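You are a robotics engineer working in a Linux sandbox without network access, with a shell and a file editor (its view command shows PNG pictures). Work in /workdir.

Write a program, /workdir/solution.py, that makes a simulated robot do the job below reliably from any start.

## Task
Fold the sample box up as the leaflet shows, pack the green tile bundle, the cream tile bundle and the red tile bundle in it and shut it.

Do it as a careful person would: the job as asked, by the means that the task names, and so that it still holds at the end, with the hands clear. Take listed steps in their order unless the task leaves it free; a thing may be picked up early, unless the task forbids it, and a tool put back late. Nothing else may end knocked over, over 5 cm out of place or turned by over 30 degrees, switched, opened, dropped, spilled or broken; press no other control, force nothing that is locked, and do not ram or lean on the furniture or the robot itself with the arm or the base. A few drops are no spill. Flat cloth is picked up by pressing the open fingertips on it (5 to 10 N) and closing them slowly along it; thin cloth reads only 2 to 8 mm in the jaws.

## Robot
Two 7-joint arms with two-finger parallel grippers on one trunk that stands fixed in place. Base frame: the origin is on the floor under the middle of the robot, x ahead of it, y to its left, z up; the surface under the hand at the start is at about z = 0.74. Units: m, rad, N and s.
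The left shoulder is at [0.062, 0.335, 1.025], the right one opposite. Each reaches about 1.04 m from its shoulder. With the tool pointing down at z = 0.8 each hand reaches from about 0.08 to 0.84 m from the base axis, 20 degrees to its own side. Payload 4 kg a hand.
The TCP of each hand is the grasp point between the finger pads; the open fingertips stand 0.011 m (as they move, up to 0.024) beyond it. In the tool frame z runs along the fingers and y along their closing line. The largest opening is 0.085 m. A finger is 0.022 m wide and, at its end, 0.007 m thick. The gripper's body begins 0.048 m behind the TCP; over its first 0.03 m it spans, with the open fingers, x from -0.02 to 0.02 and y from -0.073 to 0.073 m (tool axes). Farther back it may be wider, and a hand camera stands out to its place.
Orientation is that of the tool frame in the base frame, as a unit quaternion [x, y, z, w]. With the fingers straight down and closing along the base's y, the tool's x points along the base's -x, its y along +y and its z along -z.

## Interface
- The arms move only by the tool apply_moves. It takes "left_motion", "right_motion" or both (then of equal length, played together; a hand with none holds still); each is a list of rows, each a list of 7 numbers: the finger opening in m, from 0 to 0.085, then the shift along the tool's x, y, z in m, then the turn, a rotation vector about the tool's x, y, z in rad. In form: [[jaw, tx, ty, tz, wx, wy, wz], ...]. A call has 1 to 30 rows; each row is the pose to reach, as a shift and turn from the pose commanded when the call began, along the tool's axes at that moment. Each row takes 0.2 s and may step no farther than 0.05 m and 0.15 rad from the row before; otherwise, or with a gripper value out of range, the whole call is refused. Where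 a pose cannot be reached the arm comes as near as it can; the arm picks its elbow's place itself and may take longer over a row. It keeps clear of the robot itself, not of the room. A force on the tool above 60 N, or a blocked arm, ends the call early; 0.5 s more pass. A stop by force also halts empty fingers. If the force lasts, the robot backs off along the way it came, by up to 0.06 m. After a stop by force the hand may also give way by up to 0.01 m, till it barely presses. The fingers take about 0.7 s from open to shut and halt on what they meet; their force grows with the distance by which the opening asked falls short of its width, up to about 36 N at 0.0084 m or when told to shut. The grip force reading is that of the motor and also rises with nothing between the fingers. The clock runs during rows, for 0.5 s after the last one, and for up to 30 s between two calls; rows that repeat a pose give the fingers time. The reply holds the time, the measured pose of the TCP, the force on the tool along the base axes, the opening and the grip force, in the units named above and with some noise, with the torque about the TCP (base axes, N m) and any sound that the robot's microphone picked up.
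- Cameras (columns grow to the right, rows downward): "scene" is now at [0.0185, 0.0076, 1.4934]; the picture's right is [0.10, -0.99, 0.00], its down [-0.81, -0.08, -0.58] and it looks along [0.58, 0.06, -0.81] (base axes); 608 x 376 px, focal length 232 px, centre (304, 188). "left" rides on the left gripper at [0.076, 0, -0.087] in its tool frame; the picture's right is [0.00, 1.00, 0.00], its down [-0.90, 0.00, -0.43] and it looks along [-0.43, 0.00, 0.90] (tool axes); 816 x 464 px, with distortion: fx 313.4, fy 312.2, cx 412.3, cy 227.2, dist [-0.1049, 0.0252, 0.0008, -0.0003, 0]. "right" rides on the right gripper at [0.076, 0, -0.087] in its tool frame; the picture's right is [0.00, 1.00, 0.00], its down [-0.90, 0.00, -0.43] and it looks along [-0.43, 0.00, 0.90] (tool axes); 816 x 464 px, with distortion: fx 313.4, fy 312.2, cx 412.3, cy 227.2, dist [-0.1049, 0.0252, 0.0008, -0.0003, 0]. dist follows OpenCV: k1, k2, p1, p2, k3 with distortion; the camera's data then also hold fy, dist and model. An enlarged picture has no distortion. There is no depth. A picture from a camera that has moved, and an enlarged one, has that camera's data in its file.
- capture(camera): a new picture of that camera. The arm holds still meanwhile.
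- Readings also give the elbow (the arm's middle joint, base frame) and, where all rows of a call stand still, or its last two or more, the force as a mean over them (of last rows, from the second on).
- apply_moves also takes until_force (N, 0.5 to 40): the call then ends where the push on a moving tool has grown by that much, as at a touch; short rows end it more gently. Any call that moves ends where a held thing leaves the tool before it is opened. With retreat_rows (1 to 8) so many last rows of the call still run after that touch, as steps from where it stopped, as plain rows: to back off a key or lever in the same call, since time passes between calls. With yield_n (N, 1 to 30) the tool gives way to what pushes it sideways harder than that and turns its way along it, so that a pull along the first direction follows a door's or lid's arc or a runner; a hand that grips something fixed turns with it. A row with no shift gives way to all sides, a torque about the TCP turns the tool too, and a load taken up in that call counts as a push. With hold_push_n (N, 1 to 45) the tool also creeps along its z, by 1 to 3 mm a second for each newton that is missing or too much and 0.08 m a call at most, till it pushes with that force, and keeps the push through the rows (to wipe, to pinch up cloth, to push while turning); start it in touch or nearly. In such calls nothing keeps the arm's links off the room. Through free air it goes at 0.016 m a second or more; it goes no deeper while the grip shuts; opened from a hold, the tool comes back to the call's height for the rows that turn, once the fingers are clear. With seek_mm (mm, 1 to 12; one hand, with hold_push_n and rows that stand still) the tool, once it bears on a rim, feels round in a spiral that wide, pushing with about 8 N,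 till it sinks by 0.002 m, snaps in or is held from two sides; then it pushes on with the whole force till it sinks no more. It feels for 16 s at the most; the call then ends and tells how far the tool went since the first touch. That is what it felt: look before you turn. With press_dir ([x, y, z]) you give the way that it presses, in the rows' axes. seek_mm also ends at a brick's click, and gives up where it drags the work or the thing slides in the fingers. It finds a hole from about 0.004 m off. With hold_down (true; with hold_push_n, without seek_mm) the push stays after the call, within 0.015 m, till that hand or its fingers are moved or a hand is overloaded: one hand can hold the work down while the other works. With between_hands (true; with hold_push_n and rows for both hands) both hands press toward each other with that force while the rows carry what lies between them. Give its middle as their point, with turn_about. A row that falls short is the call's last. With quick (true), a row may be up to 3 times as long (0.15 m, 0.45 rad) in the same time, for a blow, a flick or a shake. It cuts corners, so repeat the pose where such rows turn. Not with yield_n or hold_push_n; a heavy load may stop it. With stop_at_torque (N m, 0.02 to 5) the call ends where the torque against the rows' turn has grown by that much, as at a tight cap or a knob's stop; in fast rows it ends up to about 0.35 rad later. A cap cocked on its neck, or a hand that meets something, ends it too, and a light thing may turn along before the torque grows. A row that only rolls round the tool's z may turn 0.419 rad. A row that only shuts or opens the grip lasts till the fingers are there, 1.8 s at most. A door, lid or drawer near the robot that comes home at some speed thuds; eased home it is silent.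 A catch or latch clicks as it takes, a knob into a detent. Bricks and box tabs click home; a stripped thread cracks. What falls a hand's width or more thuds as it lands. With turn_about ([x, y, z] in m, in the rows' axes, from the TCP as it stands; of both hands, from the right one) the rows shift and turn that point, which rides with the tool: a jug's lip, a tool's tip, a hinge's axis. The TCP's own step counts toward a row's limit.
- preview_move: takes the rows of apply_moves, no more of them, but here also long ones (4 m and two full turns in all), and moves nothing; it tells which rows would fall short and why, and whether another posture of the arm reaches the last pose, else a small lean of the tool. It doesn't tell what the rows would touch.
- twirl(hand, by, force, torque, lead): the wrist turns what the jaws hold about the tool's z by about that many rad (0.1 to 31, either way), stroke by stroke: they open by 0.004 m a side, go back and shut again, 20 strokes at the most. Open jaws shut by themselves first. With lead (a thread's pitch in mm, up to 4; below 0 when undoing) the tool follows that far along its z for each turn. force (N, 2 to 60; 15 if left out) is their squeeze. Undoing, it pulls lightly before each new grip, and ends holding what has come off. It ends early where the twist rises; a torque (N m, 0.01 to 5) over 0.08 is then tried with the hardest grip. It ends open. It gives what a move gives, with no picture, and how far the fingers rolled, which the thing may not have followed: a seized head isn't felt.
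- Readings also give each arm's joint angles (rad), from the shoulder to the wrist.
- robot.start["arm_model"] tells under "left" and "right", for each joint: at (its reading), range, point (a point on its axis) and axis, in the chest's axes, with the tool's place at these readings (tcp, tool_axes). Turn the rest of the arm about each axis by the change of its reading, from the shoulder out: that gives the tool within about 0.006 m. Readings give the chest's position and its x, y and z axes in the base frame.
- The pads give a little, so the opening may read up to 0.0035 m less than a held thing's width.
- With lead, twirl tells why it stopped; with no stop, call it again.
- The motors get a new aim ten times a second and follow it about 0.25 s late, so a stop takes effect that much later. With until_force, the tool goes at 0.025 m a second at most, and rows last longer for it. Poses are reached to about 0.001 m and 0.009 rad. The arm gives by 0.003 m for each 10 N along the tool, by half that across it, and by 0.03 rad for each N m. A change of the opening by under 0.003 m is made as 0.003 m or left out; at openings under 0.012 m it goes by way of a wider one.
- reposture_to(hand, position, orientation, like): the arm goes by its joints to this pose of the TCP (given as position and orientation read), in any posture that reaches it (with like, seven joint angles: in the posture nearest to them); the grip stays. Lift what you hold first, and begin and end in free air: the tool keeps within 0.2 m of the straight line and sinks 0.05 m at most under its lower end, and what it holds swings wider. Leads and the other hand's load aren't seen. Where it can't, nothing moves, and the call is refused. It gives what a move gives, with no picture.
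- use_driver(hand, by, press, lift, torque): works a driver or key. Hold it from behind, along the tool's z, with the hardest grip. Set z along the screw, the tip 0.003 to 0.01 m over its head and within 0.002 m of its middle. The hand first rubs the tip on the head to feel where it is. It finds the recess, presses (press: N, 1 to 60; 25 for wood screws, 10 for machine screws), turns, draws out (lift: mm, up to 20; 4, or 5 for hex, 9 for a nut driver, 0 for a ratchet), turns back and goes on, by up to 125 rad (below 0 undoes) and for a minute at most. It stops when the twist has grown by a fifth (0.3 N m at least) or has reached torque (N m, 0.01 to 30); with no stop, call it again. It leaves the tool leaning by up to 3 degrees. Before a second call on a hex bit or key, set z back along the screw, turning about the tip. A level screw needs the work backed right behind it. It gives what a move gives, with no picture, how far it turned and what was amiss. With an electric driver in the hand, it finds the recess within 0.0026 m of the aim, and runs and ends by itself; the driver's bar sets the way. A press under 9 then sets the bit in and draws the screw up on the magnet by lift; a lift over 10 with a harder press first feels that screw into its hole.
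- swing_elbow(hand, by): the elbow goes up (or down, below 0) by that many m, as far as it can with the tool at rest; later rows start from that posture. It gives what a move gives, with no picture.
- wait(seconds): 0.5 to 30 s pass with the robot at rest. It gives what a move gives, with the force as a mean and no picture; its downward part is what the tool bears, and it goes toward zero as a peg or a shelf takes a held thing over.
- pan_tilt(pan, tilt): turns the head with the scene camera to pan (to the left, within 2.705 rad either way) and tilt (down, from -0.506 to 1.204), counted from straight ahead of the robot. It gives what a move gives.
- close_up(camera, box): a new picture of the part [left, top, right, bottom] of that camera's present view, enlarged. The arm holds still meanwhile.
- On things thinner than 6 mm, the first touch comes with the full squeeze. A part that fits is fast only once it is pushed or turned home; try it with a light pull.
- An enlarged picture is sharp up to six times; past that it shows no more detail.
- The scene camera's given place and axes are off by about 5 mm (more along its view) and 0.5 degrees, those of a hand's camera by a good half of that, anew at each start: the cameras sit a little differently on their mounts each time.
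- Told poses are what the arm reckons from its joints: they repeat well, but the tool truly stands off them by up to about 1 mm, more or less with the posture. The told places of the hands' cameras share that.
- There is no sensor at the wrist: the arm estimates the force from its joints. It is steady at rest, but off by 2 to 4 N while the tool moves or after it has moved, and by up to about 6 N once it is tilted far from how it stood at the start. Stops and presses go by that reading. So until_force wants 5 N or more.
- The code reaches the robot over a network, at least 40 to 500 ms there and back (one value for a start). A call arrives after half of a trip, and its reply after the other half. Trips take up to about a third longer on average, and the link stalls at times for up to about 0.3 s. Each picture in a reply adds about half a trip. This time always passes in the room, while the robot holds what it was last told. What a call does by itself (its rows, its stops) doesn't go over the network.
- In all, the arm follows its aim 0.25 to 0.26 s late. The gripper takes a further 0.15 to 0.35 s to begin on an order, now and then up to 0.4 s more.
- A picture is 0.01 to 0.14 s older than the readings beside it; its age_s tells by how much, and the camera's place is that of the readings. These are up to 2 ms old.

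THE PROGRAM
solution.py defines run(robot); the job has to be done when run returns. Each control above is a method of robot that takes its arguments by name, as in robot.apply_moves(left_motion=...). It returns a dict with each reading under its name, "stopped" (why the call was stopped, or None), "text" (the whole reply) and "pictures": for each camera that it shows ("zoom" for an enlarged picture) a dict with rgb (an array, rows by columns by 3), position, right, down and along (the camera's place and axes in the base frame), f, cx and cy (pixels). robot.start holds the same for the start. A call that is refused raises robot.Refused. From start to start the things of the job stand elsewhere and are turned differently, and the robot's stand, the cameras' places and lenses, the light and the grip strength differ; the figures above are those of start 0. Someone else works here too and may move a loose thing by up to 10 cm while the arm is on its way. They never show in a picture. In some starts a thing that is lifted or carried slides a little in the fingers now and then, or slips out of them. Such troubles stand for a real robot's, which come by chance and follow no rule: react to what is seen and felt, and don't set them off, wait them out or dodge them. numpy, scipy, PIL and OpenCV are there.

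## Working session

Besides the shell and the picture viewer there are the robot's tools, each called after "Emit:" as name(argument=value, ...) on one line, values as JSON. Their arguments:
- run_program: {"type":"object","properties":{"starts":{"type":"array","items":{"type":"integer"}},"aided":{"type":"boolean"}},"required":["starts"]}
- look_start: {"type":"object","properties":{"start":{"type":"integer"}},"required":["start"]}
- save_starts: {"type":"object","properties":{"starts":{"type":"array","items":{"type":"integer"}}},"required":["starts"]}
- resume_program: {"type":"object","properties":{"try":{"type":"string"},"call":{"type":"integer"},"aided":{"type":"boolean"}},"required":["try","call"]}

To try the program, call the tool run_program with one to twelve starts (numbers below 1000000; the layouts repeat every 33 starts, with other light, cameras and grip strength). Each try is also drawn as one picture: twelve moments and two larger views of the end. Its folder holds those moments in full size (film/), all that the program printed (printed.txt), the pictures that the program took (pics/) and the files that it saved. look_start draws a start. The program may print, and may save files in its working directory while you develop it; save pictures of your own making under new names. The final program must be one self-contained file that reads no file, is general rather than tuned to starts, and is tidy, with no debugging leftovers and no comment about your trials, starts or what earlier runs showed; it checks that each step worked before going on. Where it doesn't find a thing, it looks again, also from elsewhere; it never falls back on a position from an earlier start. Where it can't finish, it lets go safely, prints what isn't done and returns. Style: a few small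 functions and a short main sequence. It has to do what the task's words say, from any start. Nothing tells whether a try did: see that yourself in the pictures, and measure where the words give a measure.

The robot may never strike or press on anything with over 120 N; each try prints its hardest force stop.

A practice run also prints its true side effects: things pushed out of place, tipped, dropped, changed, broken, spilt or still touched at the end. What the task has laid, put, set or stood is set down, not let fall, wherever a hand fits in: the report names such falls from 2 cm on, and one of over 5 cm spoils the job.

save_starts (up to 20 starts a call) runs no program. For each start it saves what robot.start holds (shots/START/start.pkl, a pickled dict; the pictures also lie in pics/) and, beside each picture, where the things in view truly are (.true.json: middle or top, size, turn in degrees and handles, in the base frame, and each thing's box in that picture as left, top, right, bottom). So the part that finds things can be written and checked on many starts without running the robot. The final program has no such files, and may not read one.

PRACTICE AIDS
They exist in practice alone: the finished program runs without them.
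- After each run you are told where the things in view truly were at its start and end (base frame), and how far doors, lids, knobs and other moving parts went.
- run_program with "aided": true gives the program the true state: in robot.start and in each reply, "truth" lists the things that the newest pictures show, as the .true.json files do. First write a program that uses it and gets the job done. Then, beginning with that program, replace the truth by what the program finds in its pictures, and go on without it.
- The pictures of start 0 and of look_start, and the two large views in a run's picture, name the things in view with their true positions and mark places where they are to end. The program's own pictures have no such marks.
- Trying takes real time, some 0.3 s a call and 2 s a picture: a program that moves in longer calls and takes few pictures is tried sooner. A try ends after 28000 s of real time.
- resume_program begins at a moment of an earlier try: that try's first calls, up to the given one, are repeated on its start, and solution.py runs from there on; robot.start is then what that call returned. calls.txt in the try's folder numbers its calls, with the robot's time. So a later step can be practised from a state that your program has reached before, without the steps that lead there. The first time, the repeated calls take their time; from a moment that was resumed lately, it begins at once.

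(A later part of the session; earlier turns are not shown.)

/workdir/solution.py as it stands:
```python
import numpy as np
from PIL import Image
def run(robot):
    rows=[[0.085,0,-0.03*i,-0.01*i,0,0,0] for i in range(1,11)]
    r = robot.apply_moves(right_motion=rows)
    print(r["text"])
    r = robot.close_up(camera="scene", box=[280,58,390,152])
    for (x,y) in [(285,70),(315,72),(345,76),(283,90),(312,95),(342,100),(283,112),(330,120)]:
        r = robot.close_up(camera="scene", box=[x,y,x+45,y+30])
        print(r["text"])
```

View /tmp/a.png

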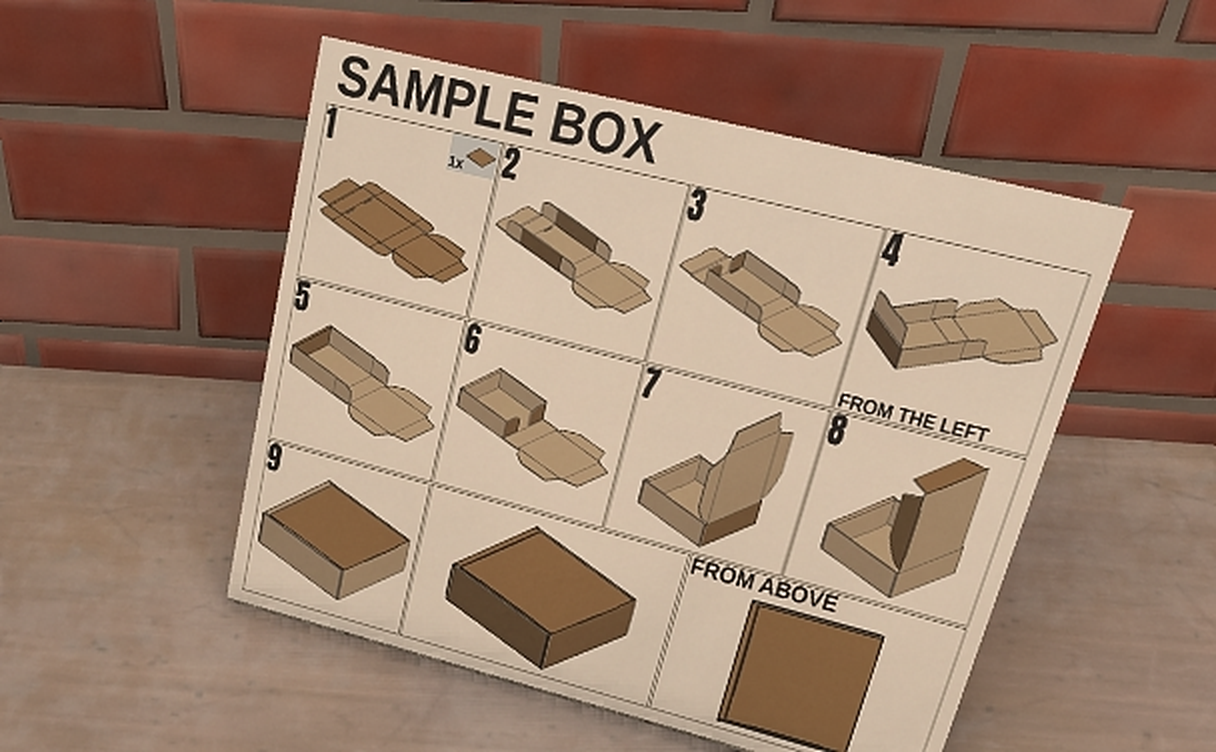

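View /tmp/sheet.png

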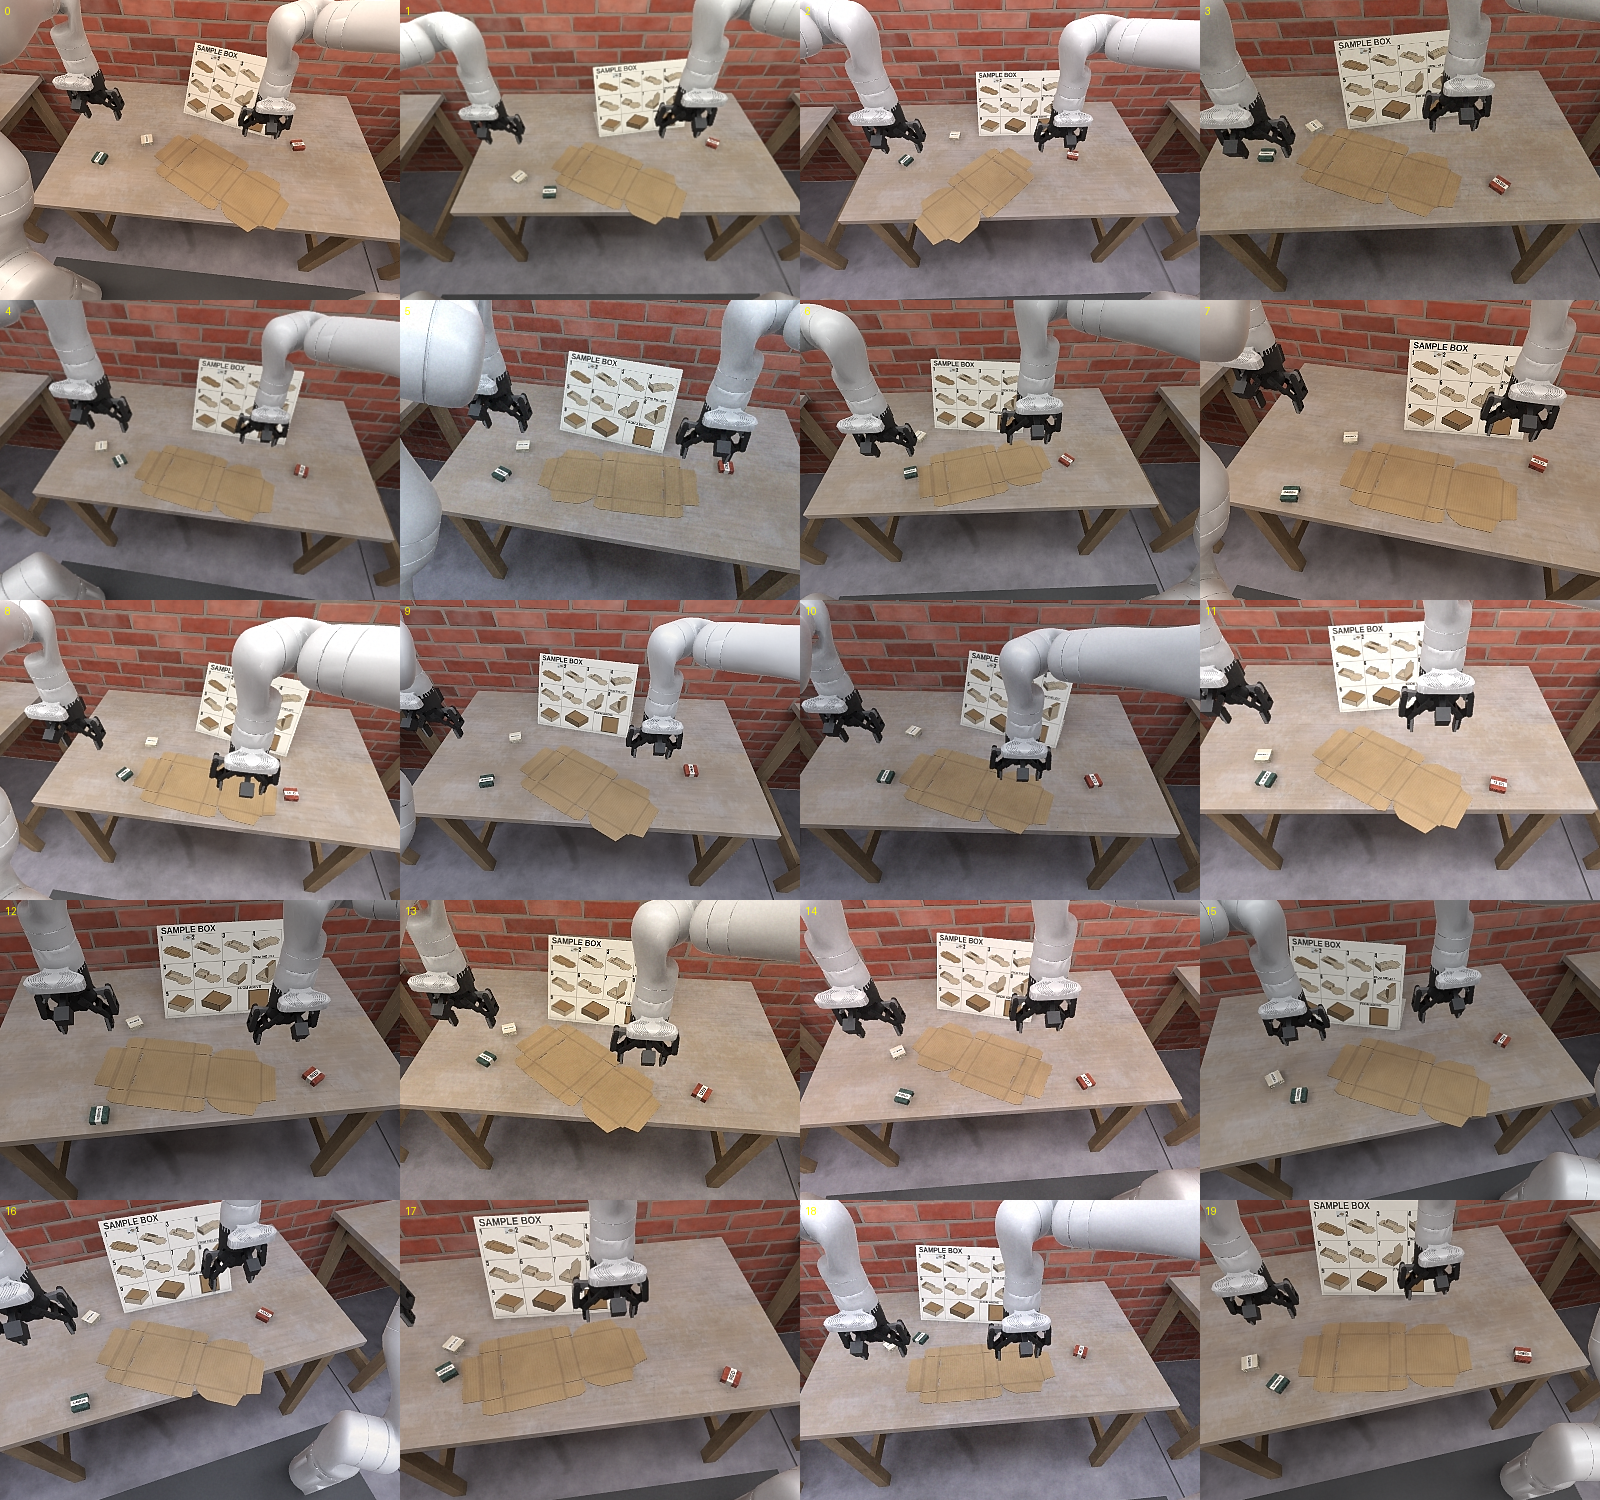

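```bash
mkdir -p /workdir/dev; cd /workdir/dev; cat > base.py <<'EOF'
import numpy as np, cv2, json, time
from scipy.spatial.transform import Rotation as Rot, Slerp
np.set_printoptions(precision=4, suppress=True, linewidth=200)
Z = np.array([0,0,1.0])
def unit(v):
    v=np.asarray(v,float); return v/np.linalg.norm(v)
def rot(axis,deg): return Rot.from_rotvec(unit(axis)*np.radians(deg)).as_matrix()
def frame(z,x):
    z=unit(z); x=np.asarray(x,float); x=unit(x-z*(x@z)); return np.column_stack([x,np.cross(z,x),z])
class Rig:
    def __init__(s,robot):
        s.robot=robot; s.last=robot.start; s.cmd={}; s.jaw={}
        for h in('left','right'):
            s.sync(h); s.jaw[h]=min(0.085,max(0,s.last[h+'_gripper_width']))
    def pose(s,h): return np.array(s.last[h+'_position']),Rot.from_quat(s.last[h+'_orientation']).as_matrix()
    def sync(s,h): s.cmd[h]=s.pose(h)
    def force(s,h): return np.array(s.last[h+'_force'])
    def dense(s,h,way,step,turn):
        p,R=s.cmd[h]; j=s.jaw[h]; out=[]
        for w in way:
            q,Q=np.asarray(w[0],float),w[1]; k=w[2] if len(w)>2 else j
            rv=Rot.from_matrix(R.T@Q).as_rotvec()
            n=max(1,int(np.ceil(max(np.linalg.norm(q-p)/step,np.linalg.norm(rv)/turn)-1e-6)))
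            for i in range(1,n+1):
                out.append((p+(q-p)*i/n,R@Rot.from_rotvec(rv*i/n).as_matrix(),k))
            p,R,j=q,Q,k
        return out
    def move(s,left=None,right=None,step=0.04,turn=0.13,**kw):
        ways={h:s.dense(h,w,step,turn) for h,w in(('left',left),('right',right)) if w}
        n=max(len(w) for w in ways.values())
        for w in ways.values(): w+= [w[-1]]*(n-len(w))
        i=0
        while i<n:
            m=min(n,i+20 if n-i>30 else n)
            # keep each call's total turn below pi
            for h,w in ways.items():
                for k in range(i,m):
                    if Rot.from_matrix(s.cmd[h][1].T@w[k][1]).magnitude()>2.6: m=max(i+1,k); break
            args={}
            for h,w in ways.items():
                p,R=s.cmd[h]
                args[h+'_motion']=[[float(j),*map(float,R.T@(q-p)),*map(float,Rot.from_matrix(R.T@Q).as_rotvec())] for q,Q,j in w[i:m]]
            s.last=s.robot.apply_moves(**args,**kw)
            for h,w in ways.items():
                s.cmd[h]=w[m-1][:2]; s.jaw[h]=w[m-1][2]
                p,R=s.pose(h); e=np.linalg.norm(p-s.cmd[h][0]); a=Rot.from_matrix(R.T@s.cmd[h][1]).magnitude()
                if s.last['stopped'] or 'hold_push_n' in kw or e>0.012 or a>0.1:
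                    if not s.last['stopped'] and 'hold_push_n' not in kw: print('  SHORT',h,round(e,4),round(a,3), s.notes())
                    s.sync(h)
            if s.last['stopped']:
                print('  stopped:',s.last['stopped']); return s.last['stopped']
            i=m
    def notes(s):
        keys=('time_s','left_','right_','chest','head')
        return [l for l in s.last['text'].split('\n') if not l.startswith(keys)]
    def go(s,h,*way,**kw): return s.move(**{h:list(way)},**kw)
    def look(s,cam,box=None):
        r=s.robot.capture(camera=cam) if box is None else s.robot.close_up(camera=cam,box=[int(b) for b in box])
        s.seen=r
        return r['pictures'][cam if box is None else 'zoom']
def truth(r):
    return {t['name'].replace('sample box ',''):t for t in r.get('truth',[])}
def angles(r):
    return {k:t['now'] for k,t in truth(r).items() if 'now' in t}
EOF
cat > e1.py <<'EOF'
def run(robot):
    g=Rig(robot); T=truth(robot.start); b=T['sample box']
    o=np.array([*b['centre'][:2],0.74]); B=rot(Z,b['yaw'])
    R0=frame(-Z,[-1,0,0])
    # camera straight down
    Rc=R0@rot([0,1,0],25.4)
    g.move(left=[([0.45,0.5,1.1],R0)])
    for y in(-0.08,0.07,0.24):
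        c=o+B@[0,y,0.26]
        g.go('right',(c-Rc@[0.076,0,-0.087],Rc))
        pic=g.look('right'); print(pic.keys(), pic['along'], angles(g.seen))
        print(json.dumps(g.seen['truth']))
    pic=g.look('scene'); print(angles(g.seen))
    print(angles(g.last))
    # view the left gripper
    g.move(right=[([0.5,-0.2,1.0],frame([0,1,0],[0,0,1]))],left=[([0.5,0.03,1.0],R0,0.085)])
    print(g.last['text'])
    g.look('right')
    g.move(left=[([0.5,0.03,1.0],R0,0.0)]*5)
    g.look('right')
    g.move(left=[([0.5,0.03,1.0],R0@rot(Z,90),0.0)])
    print(g.last['text'])
    g.look('right')
    g.move(left=[([0.5,0.03,1.0],R0@rot(Z,90),0.085)]*5)
    g.look('right')
EOF
cat base.py e1.py > ../solution.py
```

```text
(no output)
```

Emit:
run_program(starts=[7], aided=true)

```text
start 7: the program ran to its end; ended at 24 s after 16 calls; force stops 0; side effects: none; picture: runs/004_start7/film.png
truly, at the start (base frame, m): sample box middle [0.57, 0.118, 0.741], turned 177.0 degrees; green tile bundle middle [0.436, 0.445, 0.749], turned -169.0 degrees; sample box inside top [0.57, 0.116, 0.743], turned 177.0 degrees; cream tile bundle middle [0.699, 0.339, 0.749], turned 15.0 degrees; red tile bundle middle [0.713, -0.296, 0.749], turned 161.0 degrees; sample box lid middle [0.558, -0.101, 0.741], turned to 0.0 degrees (shut 90.0, open 0.0); sample box right lid wing middle [0.461, -0.099, 0.741], turned to 0.0 degrees (shut 90.0, open 0.0); sample box lid flap middle [0.552, -0.204, 0.741], turned to 0.0 degrees (shut 90.0, open 0.0); sample box left lid wing middle [0.654, -0.11, 0.741], turned to 0.0 degrees (shut 90.0, open 0.0); sample box back wall middle [0.564, 0.006, 0.741], turned to -0.0 degrees (shut 90.0, open 0.0); sample box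 right back ear middle [0.457, 0.012, 0.741], turned to 0.0 degrees (shut 90.0, open 0.0); sample box left back ear middle [0.671, 0.0, 0.741], turned to 0.0 degrees (shut 90.0, open 0.0); sample box inner wall middle [0.579, 0.287, 0.741], turned to -0.0 degrees (shut 90.0, open 0.0); sample box right front ear middle [0.469, 0.236, 0.741], turned to -0.0 degrees (shut 90.0, open 0.0); sample box wall top middle [0.578, 0.259, 0.741], turned to -0.0 degrees (shut 90.0, open 0.0); sample box front wall middle [0.576, 0.23, 0.741], turned to -0.0 degrees (shut 90.0, open 0.0)
truly, at the end (base frame, m): sample box middle [0.57, 0.118, 0.741], turned 177.0 degrees; green tile bundle middle [0.436, 0.445, 0.749], turned -169.0 degrees; sample box inside top [0.57, 0.116, 0.743], turned 177.0 degrees; cream tile bundle middle [0.699, 0.339, 0.749], turned 15.0 degrees; red tile bundle middle [0.713, -0.296, 0.749], turned 161.0 degrees; sample box right back ear middle [0.457, 0.012, 0.741], turned to 0.0 degrees (shut 90.0, open 0.0); sample box lid flap middle [0.552, -0.204, 0.741], turned to 0.0 degrees (shut 90.0, open 0.0); sample box back wall middle [0.564, 0.006, 0.741], turned to -0.0 degrees (shut 90.0, open 0.0); sample box right side middle [0.463, 0.124, 0.741], turned to -0.0 degrees (shut 90.0, open 0.0); sample box right lid wing middle [0.461, -0.099, 0.741], turned to 0.0 degrees (shut 90.0, open 0.0); sample box lid middle [0.558, -0.101, 0.741], turned to 0.0 degrees (shut 90.0, open 0.0); sample box left back ear middle [0.671, 0.0, 0.741], turned to 0.0 degrees (shut 90.0, open 0.0); sample box left lid wing middle [0.654, -0.11, 0.741], turned to 0.0 degrees (shut 90.0, open 0.0); sample box left side middle [0.677, 0.112, 0.741], turned to -0.0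 degrees (shut 90.0, open 0.0); sample box right front ear middle [0.469, 0.236, 0.741], turned to -0.0 degrees (shut 90.0, open 0.0); sample box front wall middle [0.576, 0.23, 0.741], turned to -0.0 degrees (shut 90.0, open 0.0)
truly, parts that move: sample box lid turns from 90 (shut) to 0 (open) degrees: 0 at the start, 0 to 0 on the way, 0 at the end; sample box right lid wing turns from 90 (shut) to 0 (open) degrees: 0 at the start, 0 to 0 on the way, 0 at the end; sample box lid flap turns from 90 (shut) to 0 (open) degrees: 0 at the start, 0 to 0 on the way, 0 at the end; sample box left lid wing turns from 90 (shut) to 0 (open) degrees: 0 at the start, 0 to 0 on the way, 0 at the end; sample box back wall turns from 90 (shut) to 0 (open) degrees: -0 at the start, -0 to -0 on the way, -0 at the end; sample box right back ear turns from 90 (shut) to 0 (open) degrees: 0 at the start, 0 to 0 on the way, 0 at the end; sample box left back ear turns from 90 (shut) to 0 (open) degrees: 0 at the start, 0 to 0 on the way, 0 at the end; sample box inner wall turns from 90 (shut) to 0 (open) degrees: -0 at the start, -0 to -0 on the way, -0 at the end
s": [0.05, 1.0, 0.0], "pivot": [0.488, 0.122, 0.741], "now": -0.0, "shut_open": [90.0, 0.0]}, {"name": "leaflet", "centre": [0.898, -0.036, 0.873], "size": [0.42, 0.193, 0.265], "yaw": -85.0, "tilt": 0, "foot_top_z": [0.74, 1.005]}, {"name": "sample box front wall", "centre": [0.576, 0.23, 0.741], "moves": "turns", "axis": [1.0, -0.05, 0.0], "pivot": [0.575, 0.204, 0.741], "now": -0.0, "shut_open": [90.0, 0.0]}]
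{'lid': 0.0, 'left lid wing': 0.0, 'lid flap': 0.0, 'back wall': -0.0, 'right lid wing': 0.0, 'left back ear': 0.0, 'right back ear': 0.0, 'left side': -0.0, 'right side': -0.0, 'front wall': -0.0}
{'lid': 0.0, 'left lid wing': 0.0, 'lid flap': 0.0, 'back wall': -0.0, 'right lid wing': 0.0, 'left back ear': 0.0, 'right back ear': 0.0, 'left side': -0.0, 'right side': -0.0, 'front wall': -0.0}
time_s: 13.9
left_position: [0.5001, 0.03, 0.9997]
left_orientation: [0.001, 1.0, 0.0, 0.0]
left_force: [-1.3, 0.3, -0.8]
left_moment: [-0.22, -0.37, 0.2]
left_gripper_width: 0.0853
left_grip_force: 0.0
left_joint angles: [1.222, 0.949, 1.545, 1.26, -0.967, 1.73, -3.06]
left_elbow: [0.189, 0.0091, 1.265]
right_position: [0.5008, -0.1998, 0.9998]
right_orientation: [-0.5, -0.5, -0.5, 0.5]
right_force: [3.2, 0.6, 2.3]
right_moment: [-0.45, 0.18, 0.58]
right_gripper_width: 0.0853
right_grip_force: 0.1
right_joint angles: [-0.918, 1.176, -0.909, 1.737, -0.738, 1.147, 2.32]
right_elbow: [0.2889, -0.6419, 1.191]
left joints allow a turn about the tool's z of: [6.283, 0.0]
right joints allow a turn about the tool's z of: [5.76, -2.269]
chest position: [0.0, -0.0001, 1.0248]
chest axes: [[1.0, 0.0, 0.0], [0.0, 1.0, 0.0], [0.0, 0.0, 1.0]]
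head pan, tilt: [0.211, 0.89]
time_s: 20.6
left_position: [0.4999, 0.0299, 1.0]
left_orientation: [0.707, 0.707, 0.001, 0.001]
left_force: [-0.8, -0.5, -0.2]
left_moment: [-0.06, -0.26, 0.08]
left_gripper_width: 0.0
left_grip_force: 18.1
left_joint angles: [1.178, 0.792, 1.241, 1.262, -0.74, 1.56, -1.627]
left_elbow: [0.1851, 0.053, 1.3161]
right_position: [0.5007, -0.1998, 0.9999]
right_orientation: [0.5, 0.5, 0.5, -0.5]
right_force: [3.3, 0.4, 2.3]
right_moment: [-0.43, 0.17, 0.56]
right_gripper_width: 0.0853
right_grip_force: 0.0
right_joint angles: [-0.918, 1.176, -0.909, 1.738, -0.738, 1.147, 2.32]
right_elbow: [0.2889, -0.6419, 1.191]
left joints allow a turn about the tool's z of: [5.236, -1.571]
chest position: [0.0, -0.0001, 1.0248]
chest axes: [[1.0, 0.0, 0.0], [0.0, 1.0, 0.0], [0.0, 0.0, 1.0]]
head pan, tilt: [0.211, 0.89]
```

```bash
cd /workdir/runs; ls; d=$(ls -d */ | tail -1); ls $d/pics; cut -c1-600 $d/printed.txt
```

```text
002_start0
003_start0
004_start7
000_left.json
000_left.png
000_right.json
000_right.png
000_scene.json
000_scene.png
003_right.json
003_right.png
006_right.json
006_right.png
008_right.json
008_right.png
009_scene.json
009_scene.png
011_right.json
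011_right.png
014_right.json
014_right.png
016_right.json
016_right.png
019_right.json
019_right.png
  SHORT right 0.1607 0.203 ['right hand out of reach, approached as far as the arm can: row 6 (row 6: joint 4, 6 at its end (1 is at the shoulder); short by 0.017 m and 0.017 rad)', "right joints allow a turn about the tool's z of: [5.411, -0.524]"]
dict_keys(['position', 'right', 'down', 'along', 'f', 'cx', 'cy', 'fy', 'dist', 'model', 'age_s', 'rgb']) [ 0.2007 -0.0011 -0.9796] {'back wall': -0.0, 'left back ear': 0.0, 'right back ear': 0.0, 'left side': -0.0, 'right side': -0.0, 'lid': 0.0, 'front wall': -0.0, 'left lid wing': 0.0, 'right lid wing': 0.0, 'left front ear': -0.0, 'wall top': -0.0}
[{"name": "sample box", "centre": [0.57, 0.118, 0.741], "size": [0.163, 0.173, 0.003], "yaw": 177.0, "tilt": 0, "foot_top_z": [0.74, 0.743]}, {"name": "green tile bundle", "centre": [0.436, 0.445, 0.749], "size": [0.048, 0.048, 0.018], "yaw": -169.0, "tilt": 0, "foot_top_z": [0.74, 0.758]}, {"name": "sample box inside", "top": [0.57, 0.116, 0.743], "size": [0.136, 0.136], "yaw": 177.0}, {"name": "cream tile bundle", "centre": [0.699, 0.339, 0.749], "size": [0.048, 0.048, 0.018], "yaw": 15.0, "tilt": 0, "foot_top_z": [0.74, 0.758]}, {"name": "red tile bundle", "centre": [0.713, -0.296, 0.749], 
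  SHORT right 0.0644 0.193 ['right hand out of reach, approached as far as the arm can: row 1 (row 1: joint 4, 6 at its end (1 is at the shoulder); short by 0.03 m and 0.087 rad)', "right joints allow a turn about the tool's z of: [5.411, -0.524]"]
dict_keys(['position', 'right', 'down', 'along', 'f', 'cx', 'cy', 'fy', 'dist', 'model', 'age_s', 'rgb']) [ 0.1901  0.0051 -0.9817] {'back wall': -0.0, 'left back ear': 0.0, 'right back ear': 0.0, 'left side': -0.0, 'right side': -0.0, 'lid': 0.0, 'front wall': -0.0, 'left lid wing': 0.0, 'right lid wing': 0.0, 'left front ear': -0.0, 'wall top': -0.0}
[{"name": "sample box", "centre": [0.57, 0.118, 0.741], "size": [0.163, 0.173, 0.003], "yaw": 177.0, "tilt": 0, "foot_top_z": [0.74, 0.743]}, {"name": "green tile bundle", "centre": [0.436, 0.445, 0.749], "size": [0.048, 0.048, 0.018], "yaw": -169.0, "tilt": 0, "foot_top_z": [0.74, 0.758]}, {"name": "sample box inside", "top": [0.57, 0.116, 0.743], "size": [0.136, 0.136], "yaw": 177.0}, {"name": "cream tile bundle", "centre": [0.699, 0.339, 0.749], "size": [0.048, 0.048, 0.018], "yaw": 15.0, "tilt": 0, "foot_top_z": [0.74, 0.758]}, {"name": "red tile bundle", "centre": [0.713, -0.296, 0.749], 
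dict_keys(['position', 'right', 'down', 'along', 'f', 'cx', 'cy', 'fy', 'dist', 'model', 'age_s', 'rgb']) [ 0.0014 -0.0034 -1.    ] {'lid': 0.0, 'left lid wing': 0.0, 'lid flap': 0.0, 'back wall': -0.0, 'right lid wing': 0.0, 'left back ear': 0.0, 'right back ear': 0.0, 'left side': -0.0, 'right side': -0.0, 'front wall': -0.0}
[{"name": "sample box", "centre": [0.57, 0.118, 0.741], "size": [0.163, 0.173, 0.003], "yaw": 177.0, "tilt": 0, "foot_top_z": [0.74, 0.743]}, {"name": "green tile bundle", "centre": [0.436, 0.445, 0.749], "size": [0.048, 0.048, 0.018], "yaw": -169.0, "tilt": 0, "foot_top_z": [0.74, 0.758]}, {"name": "sample box inside", "top": [0.57, 0.116, 0.743], "size": [0.136, 0.136], "yaw": 177.0}, {"name": "cream tile bundle", "centre": [0.699, 0.339, 0.749], "size": [0.048, 0.048, 0.018], "yaw": 15.0, "tilt": 0, "foot_top_z": [0.74, 0.758]}, {"name": "red tile bundle", "centre": [0.713, -0.296, 0.749], 
{'lid': 0.0, 'left lid wing': 0.0, 'lid flap': 0.0, 'back wall': -0.0, 'right lid wing': 0.0, 'left back ear': 0.0, 'right back ear': 0.0, 'left side': -0.0, 'right side': -0.0, 'front wall': -0.0}
{'lid': 0.0, 'left lid wing': 0.0, 'lid flap': 0.0, 'back wall': -0.0, 'right lid wing': 0.0, 'left back ear': 0.0, 'right back ear': 0.0, 'left side': -0.0, 'right side': -0.0, 'front wall': -0.0}
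time_s: 13.9
left_position: [0.5001, 0.03, 0.9997]
left_orientation: [0.001, 1.0, 0.0, 0.0]
left_force: [-1.3, 0.3, -0.8]
left_moment: [-0.22, -0.37, 0.2]
left_gripper_width: 0.0853
left_grip_force: 0.0
left_joint angles: [1.222, 0.949, 1.545, 1.26, -0.967, 1.73, -3.06]
left_elbow: [0.189, 0.0091, 1.265]
right_position: [0.5008, -0.1998, 0.9998]
right_orientation: [-0.5, -0.5, -0.5, 0.5]
right_force: [3.2, 0.6, 2.3]
right_moment: [-0.45, 0.18, 0.58]
right_gripper_width: 0.0853
right_grip_force: 0.1
right_joint angles: [-0.918, 1.176, -0.909, 1.737, -0.738, 1.147, 2.32]
right_elbow: [0.2889, -0.6419, 1.191]
left joints allow a turn about the tool's z of: [6.283, 0.0]
right joints allow a turn about the tool's z of: [5.76, -2.269]
chest position: [0.0, -0.0001, 1.0248]
chest axes: [[1.0, 0.0, 0.0], [0.0, 1.0, 0.0], [0.0, 0.0, 1.0]]
head pan, tilt: [0.211, 0.89]
time_s: 20.6
left_position: [0.4999, 0.0299, 1.0]
left_orientation: [0.707, 0.707, 0.001, 0.001]
left_force: [-0.8, -0.5, -0.2]
left_moment: [-0.06, -0.26, 0.08]
left_gripper_width: 0.0
left_grip_force: 18.1
left_joint angles: [1.178, 0.792, 1.241, 1.262, -0.74, 1.56, -1.627]
left_elbow: [0.1851, 0.053, 1.3161]
right_position: [0.5007, -0.1998, 0.9999]
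right_orientation: [0.5, 0.5, 0.5, -0.5]
right_force: [3.3, 0.4, 2.3]
right_moment: [-0.43, 0.17, 0.56]
right_gripper_width: 0.0853
right_grip_force: 0.0
right_joint angles: [-0.918, 1.176, -0.909, 1.738, -0.738, 1.147, 2.32]
right_elbow: [0.2889, -0.6419, 1.191]
left joints allow a turn about the tool's z of: [5.236, -1.571]
chest position: [0.0, -0.0001, 1.0248]
chest axes: [[1.0, 0.0, 0.0], [0.0, 1.0, 0.0], [0.0, 0.0, 1.0]]
head pan, tilt: [0.211, 0.89]
```

```bash
cd /workdir/runs/004_start7/pics; python3 -c "
from PIL import Image
W=Image.new('RGB',(1632,464*3))
for i,n in enumerate(['003','008','011','014','016','019']):
    W.paste(Image.open(n+'_right.png'),((i%2)*816,(i//2)*464))
W.save('/tmp/a.png')
"
```

```text
(no output)
```

View /tmp/a.png

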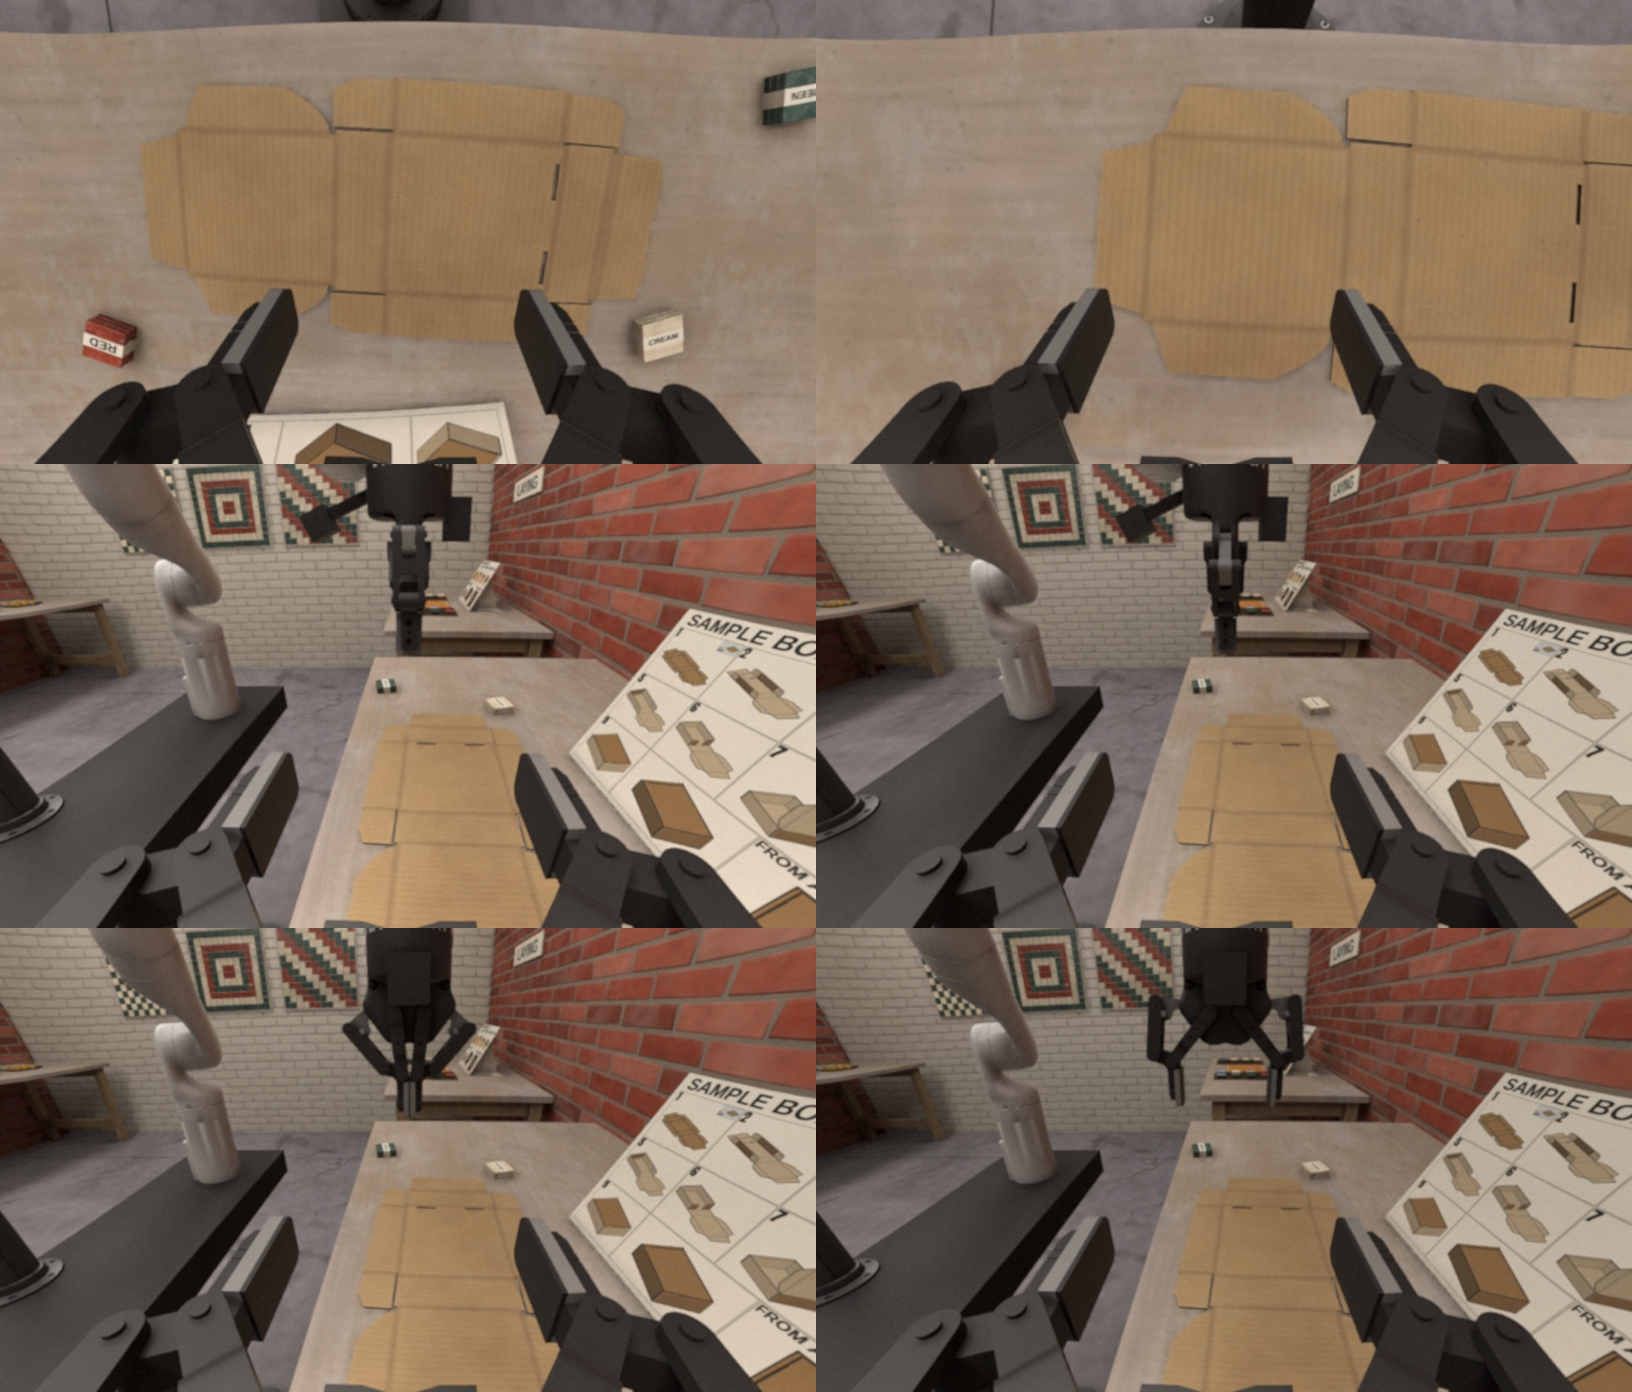

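```bash
cd /workdir/dev; cat > e1.py <<'EOF'
def run(robot):
    g=Rig(robot); T=truth(robot.start); b=T['sample box']
    o=np.array([*b['centre'][:2],0.74]); B=rot(Z,b['yaw'])
    R0=frame(-Z,[-1,0,0])
    g.move(left=[([0.45,0.5,1.1],R0)])
    for y in(-0.11,0.0,0.11,0.24):
        c=o+B@[0,y,0.22]+[-0.03,0,0]
        g.go('right',(c-R0@[0.076,0,-0.087],R0))
        pic=g.look('right')
        pic=g.look('right',[230,0,590,300])
        print(json.dumps([t for t in g.seen['truth']]))
    g.move(right=[([0.5,-0.15,1.0],frame([0,1,0],[0,0,1])@rot([0,1,0],25.4))],left=[([0.5,0.03,1.0],R0,0.085)])
    for R in (R0,R0@rot(Z,90)):
        for j in(0.085,0.04,0.0):
            g.move(left=[([0.5,0.03,1.0],R,j)]*6)
            g.look('right',[200,0,620,330])
            print(g.last['left_position'],g.last['left_orientation'])
EOF
cat base.py e1.py > ../solution.py
```

```text
(no output)
```

Emit:
run_program(starts=[7], aided=true)

```text
start 7: the program ran to its end; ended at 37 s after 26 calls; force stops 0; side effects: none; picture: runs/005_start7/film.png
truly, at the start (base frame, m): sample box middle [0.57, 0.118, 0.741], turned 177.0 degrees; green tile bundle middle [0.436, 0.445, 0.749], turned -169.0 degrees; sample box inside top [0.57, 0.116, 0.743], turned 177.0 degrees; cream tile bundle middle [0.699, 0.339, 0.749], turned 15.0 degrees; red tile bundle middle [0.713, -0.296, 0.749], turned 161.0 degrees; sample box lid middle [0.558, -0.101, 0.741], turned to 0.0 degrees (shut 90.0, open 0.0); sample box right lid wing middle [0.461, -0.099, 0.741], turned to 0.0 degrees (shut 90.0, open 0.0); sample box lid flap middle [0.552, -0.204, 0.741], turned to 0.0 degrees (shut 90.0, open 0.0); sample box left lid wing middle [0.654, -0.11, 0.741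], turned to 0.0 degrees (shut 90.0, open 0.0); sample box back wall middle [0.564, 0.006, 0.741], turned to -0.0 degrees (shut 90.0, open 0.0); sample box right back ear middle [0.457, 0.012, 0.741], turned to 0.0 degrees (shut 90.0, open 0.0); sample box left back ear middle [0.671, 0.0, 0.741], turned to 0.0 degrees (shut 90.0, open 0.0); sample box inner wall middle [0.579, 0.287, 0.741], turned to -0.0 degrees (shut 90.0, open 0.0); sample box right front ear middle [0.469, 0.236, 0.741], turned to -0.0 degrees (shut 90.0, open 0.0); sample box wall top middle [0.578, 0.259, 0.741], turned to -0.0 degrees (shut 90.0, open 0.0); sample box front wall middle [0.576, 0.23, 0.741], turned to -0.0 degrees (shut 90.0, open 0.0)
truly, at the end (base frame, m): sample box middle [0.57, 0.118, 0.741], turned 177.0 degrees; green tile bundle middle [0.436, 0.445, 0.749], turned -169.0 degrees; sample box inside top [0.57, 0.116, 0.743], turned 177.0 degrees; cream tile bundle middle [0.699, 0.339, 0.749], turned 15.0 degrees; red tile bundle middle [0.713, -0.296, 0.749], turned 161.0 degrees; sample box right back ear middle [0.457, 0.012, 0.741], turned to 0.0 degrees (shut 90.0, open 0.0); sample box right lid wing middle [0.461, -0.099, 0.741], turned to 0.0 degrees (shut 90.0, open 0.0); sample box back wall middle [0.564, 0.006, 0.741], turned to -0.0 degrees (shut 90.0, open 0.0); sample box lid middle [0.558, -0.101, 0.741], turned to 0.0 degrees (shut 90.0, open 0.0); sample box lid flap middle [0.552, -0.204, 0.741], turned to 0.0 degrees (shut 90.0, open 0.0); sample box right side middle [0.463, 0.124, 0.741], turned to -0.0 degrees (shut 90.0, open 0.0); sample box left lid wing middle [0.654, -0.11, 0.741], turned to 0.0 degrees (shut 90.0, open 0.0); sample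 box left back ear middle [0.671, 0.0, 0.741], turned to 0.0 degrees (shut 90.0, open 0.0); sample box left side middle [0.677, 0.112, 0.741], turned to -0.0 degrees (shut 90.0, open 0.0); sample box right front ear middle [0.469, 0.236, 0.741], turned to -0.0 degrees (shut 90.0, open 0.0); sample box front wall middle [0.576, 0.23, 0.741], turned to -0.0 degrees (shut 90.0, open 0.0)
truly, parts that move: sample box lid turns from 90 (shut) to 0 (open) degrees: 0 at the start, 0 to 0 on the way, 0 at the end; sample box right lid wing turns from 90 (shut) to 0 (open) degrees: 0 at the start, 0 to 0 on the way, 0 at the end; sample box lid flap turns from 90 (shut) to 0 (open) degrees: 0 at the start, 0 to 0 on the way, 0 at the end; sample box left lid wing turns from 90 (shut) to 0 (open) degrees: 0 at the start, 0 to 0 on the way, 0 at the end; sample box back wall turns from 90 (shut) to 0 (open) degrees: -0 at the start, -0 to -0 on the way, -0 at the end; sample box right back ear turns from 90 (shut) to 0 (open) degrees: 0 at the start, 0 to 0 on the way, 0 at the end; sample box left back ear turns from 90 (shut) to 0 (open) degrees: 0 at the start, 0 to 0 on the way, 0 at the end; sample box inner wall turns from 90 (shut) to 0 (open) degrees: -0 at the start, -0 to -0 on the way, -0 at the end
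1.0, "tilt": 0, "foot_top_z": [0.74, 0.758]}, {"name": "sample box lid", "centre": [0.558, -0.101, 0.741], "moves": "turns", "axis": [-1.0, 0.05, 0.0], "pivot": [0.562, -0.02, 0.741], "now": 0.0, "shut_open": [90.0, 0.0]}, {"name": "sample box left lid wing", "centre": [0.654, -0.11, 0.741], "handles": [[0.669, -0.123, 0.741]], "moves": "turns", "axis": [-0.05, -1.0, 0.0], "pivot": [0.635, -0.106, 0.741], "now": 0.0, "shut_open": [90.0, 0.0]}, {"name": "sample box lid flap", "centre": [0.552, -0.204, 0.741], "handles": [[0.551, -0.217, 0.741]], "moves": "turns", "axis": [-1.0, 0.05, 0.0], "pivot": [0.553, -0.182, 0.741], "now": 0.0, "shut_open": [90.0, 0.0]}, {"name": "sample box back wall", "centre": [0.564, 0.006, 0.741], "moves": "turns", "axis": [-1.0, 0.05, 0.0], "pivot": [0.565, 0.031, 0.741], "now": -0.0, "shut_open": [90.0, 0.0]}, {"name": "sample box left back ear", "centre": [0.671, 0.0, 0.741], "handles": [[0.659, -0.021, 0.741]], "moves": "turns", "axis": [-1.0, 0.05, 0.0], "pivot": [0.673, 0.029, 0.741], "now": 0.0, "shut_open": [90.0, 0.0]}, {"name": "sample box right lid wing", "centre": [0.461, -0.099, 0.741], "handles": [[0.445, -0.11, 0.741]], "moves": "turns", "axis": [0.05, 1.0, 0.0], "pivot": [0.481, -0.097, 0.741], "now": 0.0, "shut_open": [90.0, 0.0]}, {"name": "sample box right back ear", "centre": [0.457, 0.012, 0.741], "handles": [[0.46, -0.01, 0.741]], "moves": "turns", "axis": [-1.0, 0.05, 0.0], "pivot": [0.458, 0.04, 0.741], "now": 0.0, "shut_open": [90.0, 0.0]}, {"name": "sample box left side", "centre": [0.677, 0.112, 0.741], "moves": "turns", "axis": [-0.05, -1.0, 0.0], "pivot": [0.651, 0.113, 0.741], "now": -0.0, "shut_open": [90.0, 0.0]}, {"name": "leaflet", "centre": [0.898, -0.036, 0.873], "size": [0.42, 0.193, 0.265], "yaw": -85.0, "tilt":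 0, "foot_top_z": [0.74, 1.005]}, {"name": "sample box right side", "centre": [0.463, 0.124, 0.741], "moves": "turns", "axis": [0.05, 1.0, 0.0], "pivot": [0.488, 0.122, 0.741], "now": -0.0, "shut_open": [90.0, 0.0]}, {"name": "sample box front wall", "centre": [0.576, 0.23, 0.741], "moves": "turns", "axis": [1.0, -0.05, 0.0], "pivot": [0.575, 0.204, 0.741], "now": -0.0, "shut_open": [90.0, 0.0]}]
[0.4999, 0.03, 1.0] [0.001, 1.0, 0.0, 0.0]
[0.4999, 0.03, 1.0] [0.001, 1.0, 0.0, 0.0]
[0.4999, 0.03, 1.0] [0.001, 1.0, 0.0, 0.0]
[0.5001, 0.0298, 1.0001] [0.707, 0.707, -0.002, 0.001]
[0.5001, 0.0298, 1.0001] [0.707, 0.707, -0.002, 0.001]
[0.5001, 0.0298, 1.0001] [0.707, 0.707, -0.002, 0.001]
```

```bash
cd /workdir/runs; d=$(ls -d */ | tail -1); ls $d/pics | grep png; cut -c1-200 $d/printed.txt; cat $d/pics/*zoom.json
```

```text
000_left.png
000_right.png
000_scene.png
003_right.png
004_zoom.png
007_right.png
008_zoom.png
010_right.png
011_zoom.png
014_right.png
015_zoom.png
019_zoom.png
021_zoom.png
024_zoom.png
027_zoom.png
029_zoom.png
032_zoom.png
  SHORT right 0.1063 0.003 ['right hand out of reach, approached as far as the arm can: row 8 (row 8: joint 4 at its end (1 is at the shoulder); short by 0.027 m and 0.0 rad)', "right joints allow a t
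[{"name": "sample box", "centre": [0.57, 0.118, 0.741], "size": [0.163, 0.173, 0.003], "yaw": 177.0, "tilt": 0, "foot_top_z": [0.74, 0.743]}, {"name": "green tile bundle", "centre": [0.436, 0.445, 0.7
[{"name": "sample box", "centre": [0.57, 0.118, 0.741], "size": [0.163, 0.173, 0.003], "yaw": 177.0, "tilt": 0, "foot_top_z": [0.74, 0.743]}, {"name": "green tile bundle", "centre": [0.436, 0.445, 0.7
[{"name": "sample box", "centre": [0.57, 0.118, 0.741], "size": [0.163, 0.173, 0.003], "yaw": 177.0, "tilt": 0, "foot_top_z": [0.74, 0.743]}, {"name": "green tile bundle", "centre": [0.436, 0.445, 0.7
[{"name": "sample box", "centre": [0.57, 0.118, 0.741], "size": [0.163, 0.173, 0.003], "yaw": 177.0, "tilt": 0, "foot_top_z": [0.74, 0.743]}, {"name": "green tile bundle", "centre": [0.436, 0.445, 0.7
[0.4999, 0.03, 1.0] [0.001, 1.0, 0.0, 0.0]
[0.4999, 0.03, 1.0] [0.001, 1.0, 0.0, 0.0]
[0.4999, 0.03, 1.0] [0.001, 1.0, 0.0, 0.0]
[0.5001, 0.0298, 1.0001] [0.707, 0.707, -0.002, 0.001]
[0.5001, 0.0298, 1.0001] [0.707, 0.707, -0.002, 0.001]
[0.5001, 0.0298, 1.0001] [0.707, 0.707, -0.002, 0.001]
{"position": [0.52, 0.1325, 1.0006], "right": [0.0002, 1.0, 0.0021], "down": [0.9025, -0.0012, 0.4308], "along": [0.4308, 0.0018, -0.9025], "f": 442.9, "cx": 411.4, "cy": 351.5, "age_s": 0.031}{"position": [0.5391, 0.1179, 0.9599], "right": [0.0006, 1.0, -0.0002], "down": [0.9032, -0.0004, 0.429], "along": [0.429, -0.0004, -0.9032], "f": 442.9, "cx": 411.4, "cy": 351.5, "age_s": 0.029}{"position": [0.5336, 0.0089, 0.9595], "right": [0.0008, 1.0, 0.0004], "down": [0.9035, -0.0008, 0.4287], "along": [0.4287, -0.0, -0.9035], "f": 442.9, "cx": 411.4, "cy": 351.5, "age_s": 0.033}{"position": [0.5273, -0.1212, 0.96], "right": [0.0004, 1.0, 0.0004], "down": [0.9035, -0.0005, 0.4285], "along": [0.4285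, 0.0002, -0.9035], "f": 442.9, "cx": 411.4, "cy": 351.5, "age_s": 0.044}{"position": [0.4998, -0.261, 1.0321], "right": [1.0, 0.0019, 0.0005], "down": [0.0005, -0.0039, -1.0], "along": [-0.0019, 1.0, -0.0039], "f": 399.5, "cx": 411.0, "cy": 319.8, "age_s": 0.025}{"position": [0.4998, -0.261, 1.0321], "right": [1.0, 0.0018, 0.0005], "down": [0.0005, -0.004, -1.0], "along": [-0.0018, 1.0, -0.004], "f": 399.5, "cx": 411.0, "cy": 319.8, "age_s": 0.038}{"position": [0.4998, -0.261, 1.0321], "right": [1.0, 0.0019, 0.0005], "down": [0.0005, -0.0039, -1.0], "along": [-0.0019, 1.0, -0.0039], "f": 399.5, "cx": 411.0, "cy": 319.8, "age_s": 0.038}{"position": [0.4999, -0.261, 1.0321], "right": [1.0, 0.0019, 0.0005], "down": [0.0005, -0.004, -1.0], "along": [-0.0019, 1.0, -0.004], "f": 399.5, "cx": 411.0, "cy": 319.8, "age_s": 0.049}{"position": [0.4999, -0.261, 1.0321], "right": [1.0, 0.0019, 0.0005], "down": [0.0005, -0.004, -1.0], "along": [-0.0019, 1.0, -0.004], "f": 399.5, "cx": 411.0, "cy": 319.8, "age_s": 0.026}{"position": [0.4999, -0.261, 1.0321], "right": [1.0, 0.0019, 0.0005], "down": [0.0005, -0.004, -1.0], "along": [-0.0019, 1.0, -0.004], "f": 399.5, "cx": 411.0, "cy": 319.8, "age_s": 0.043}
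```

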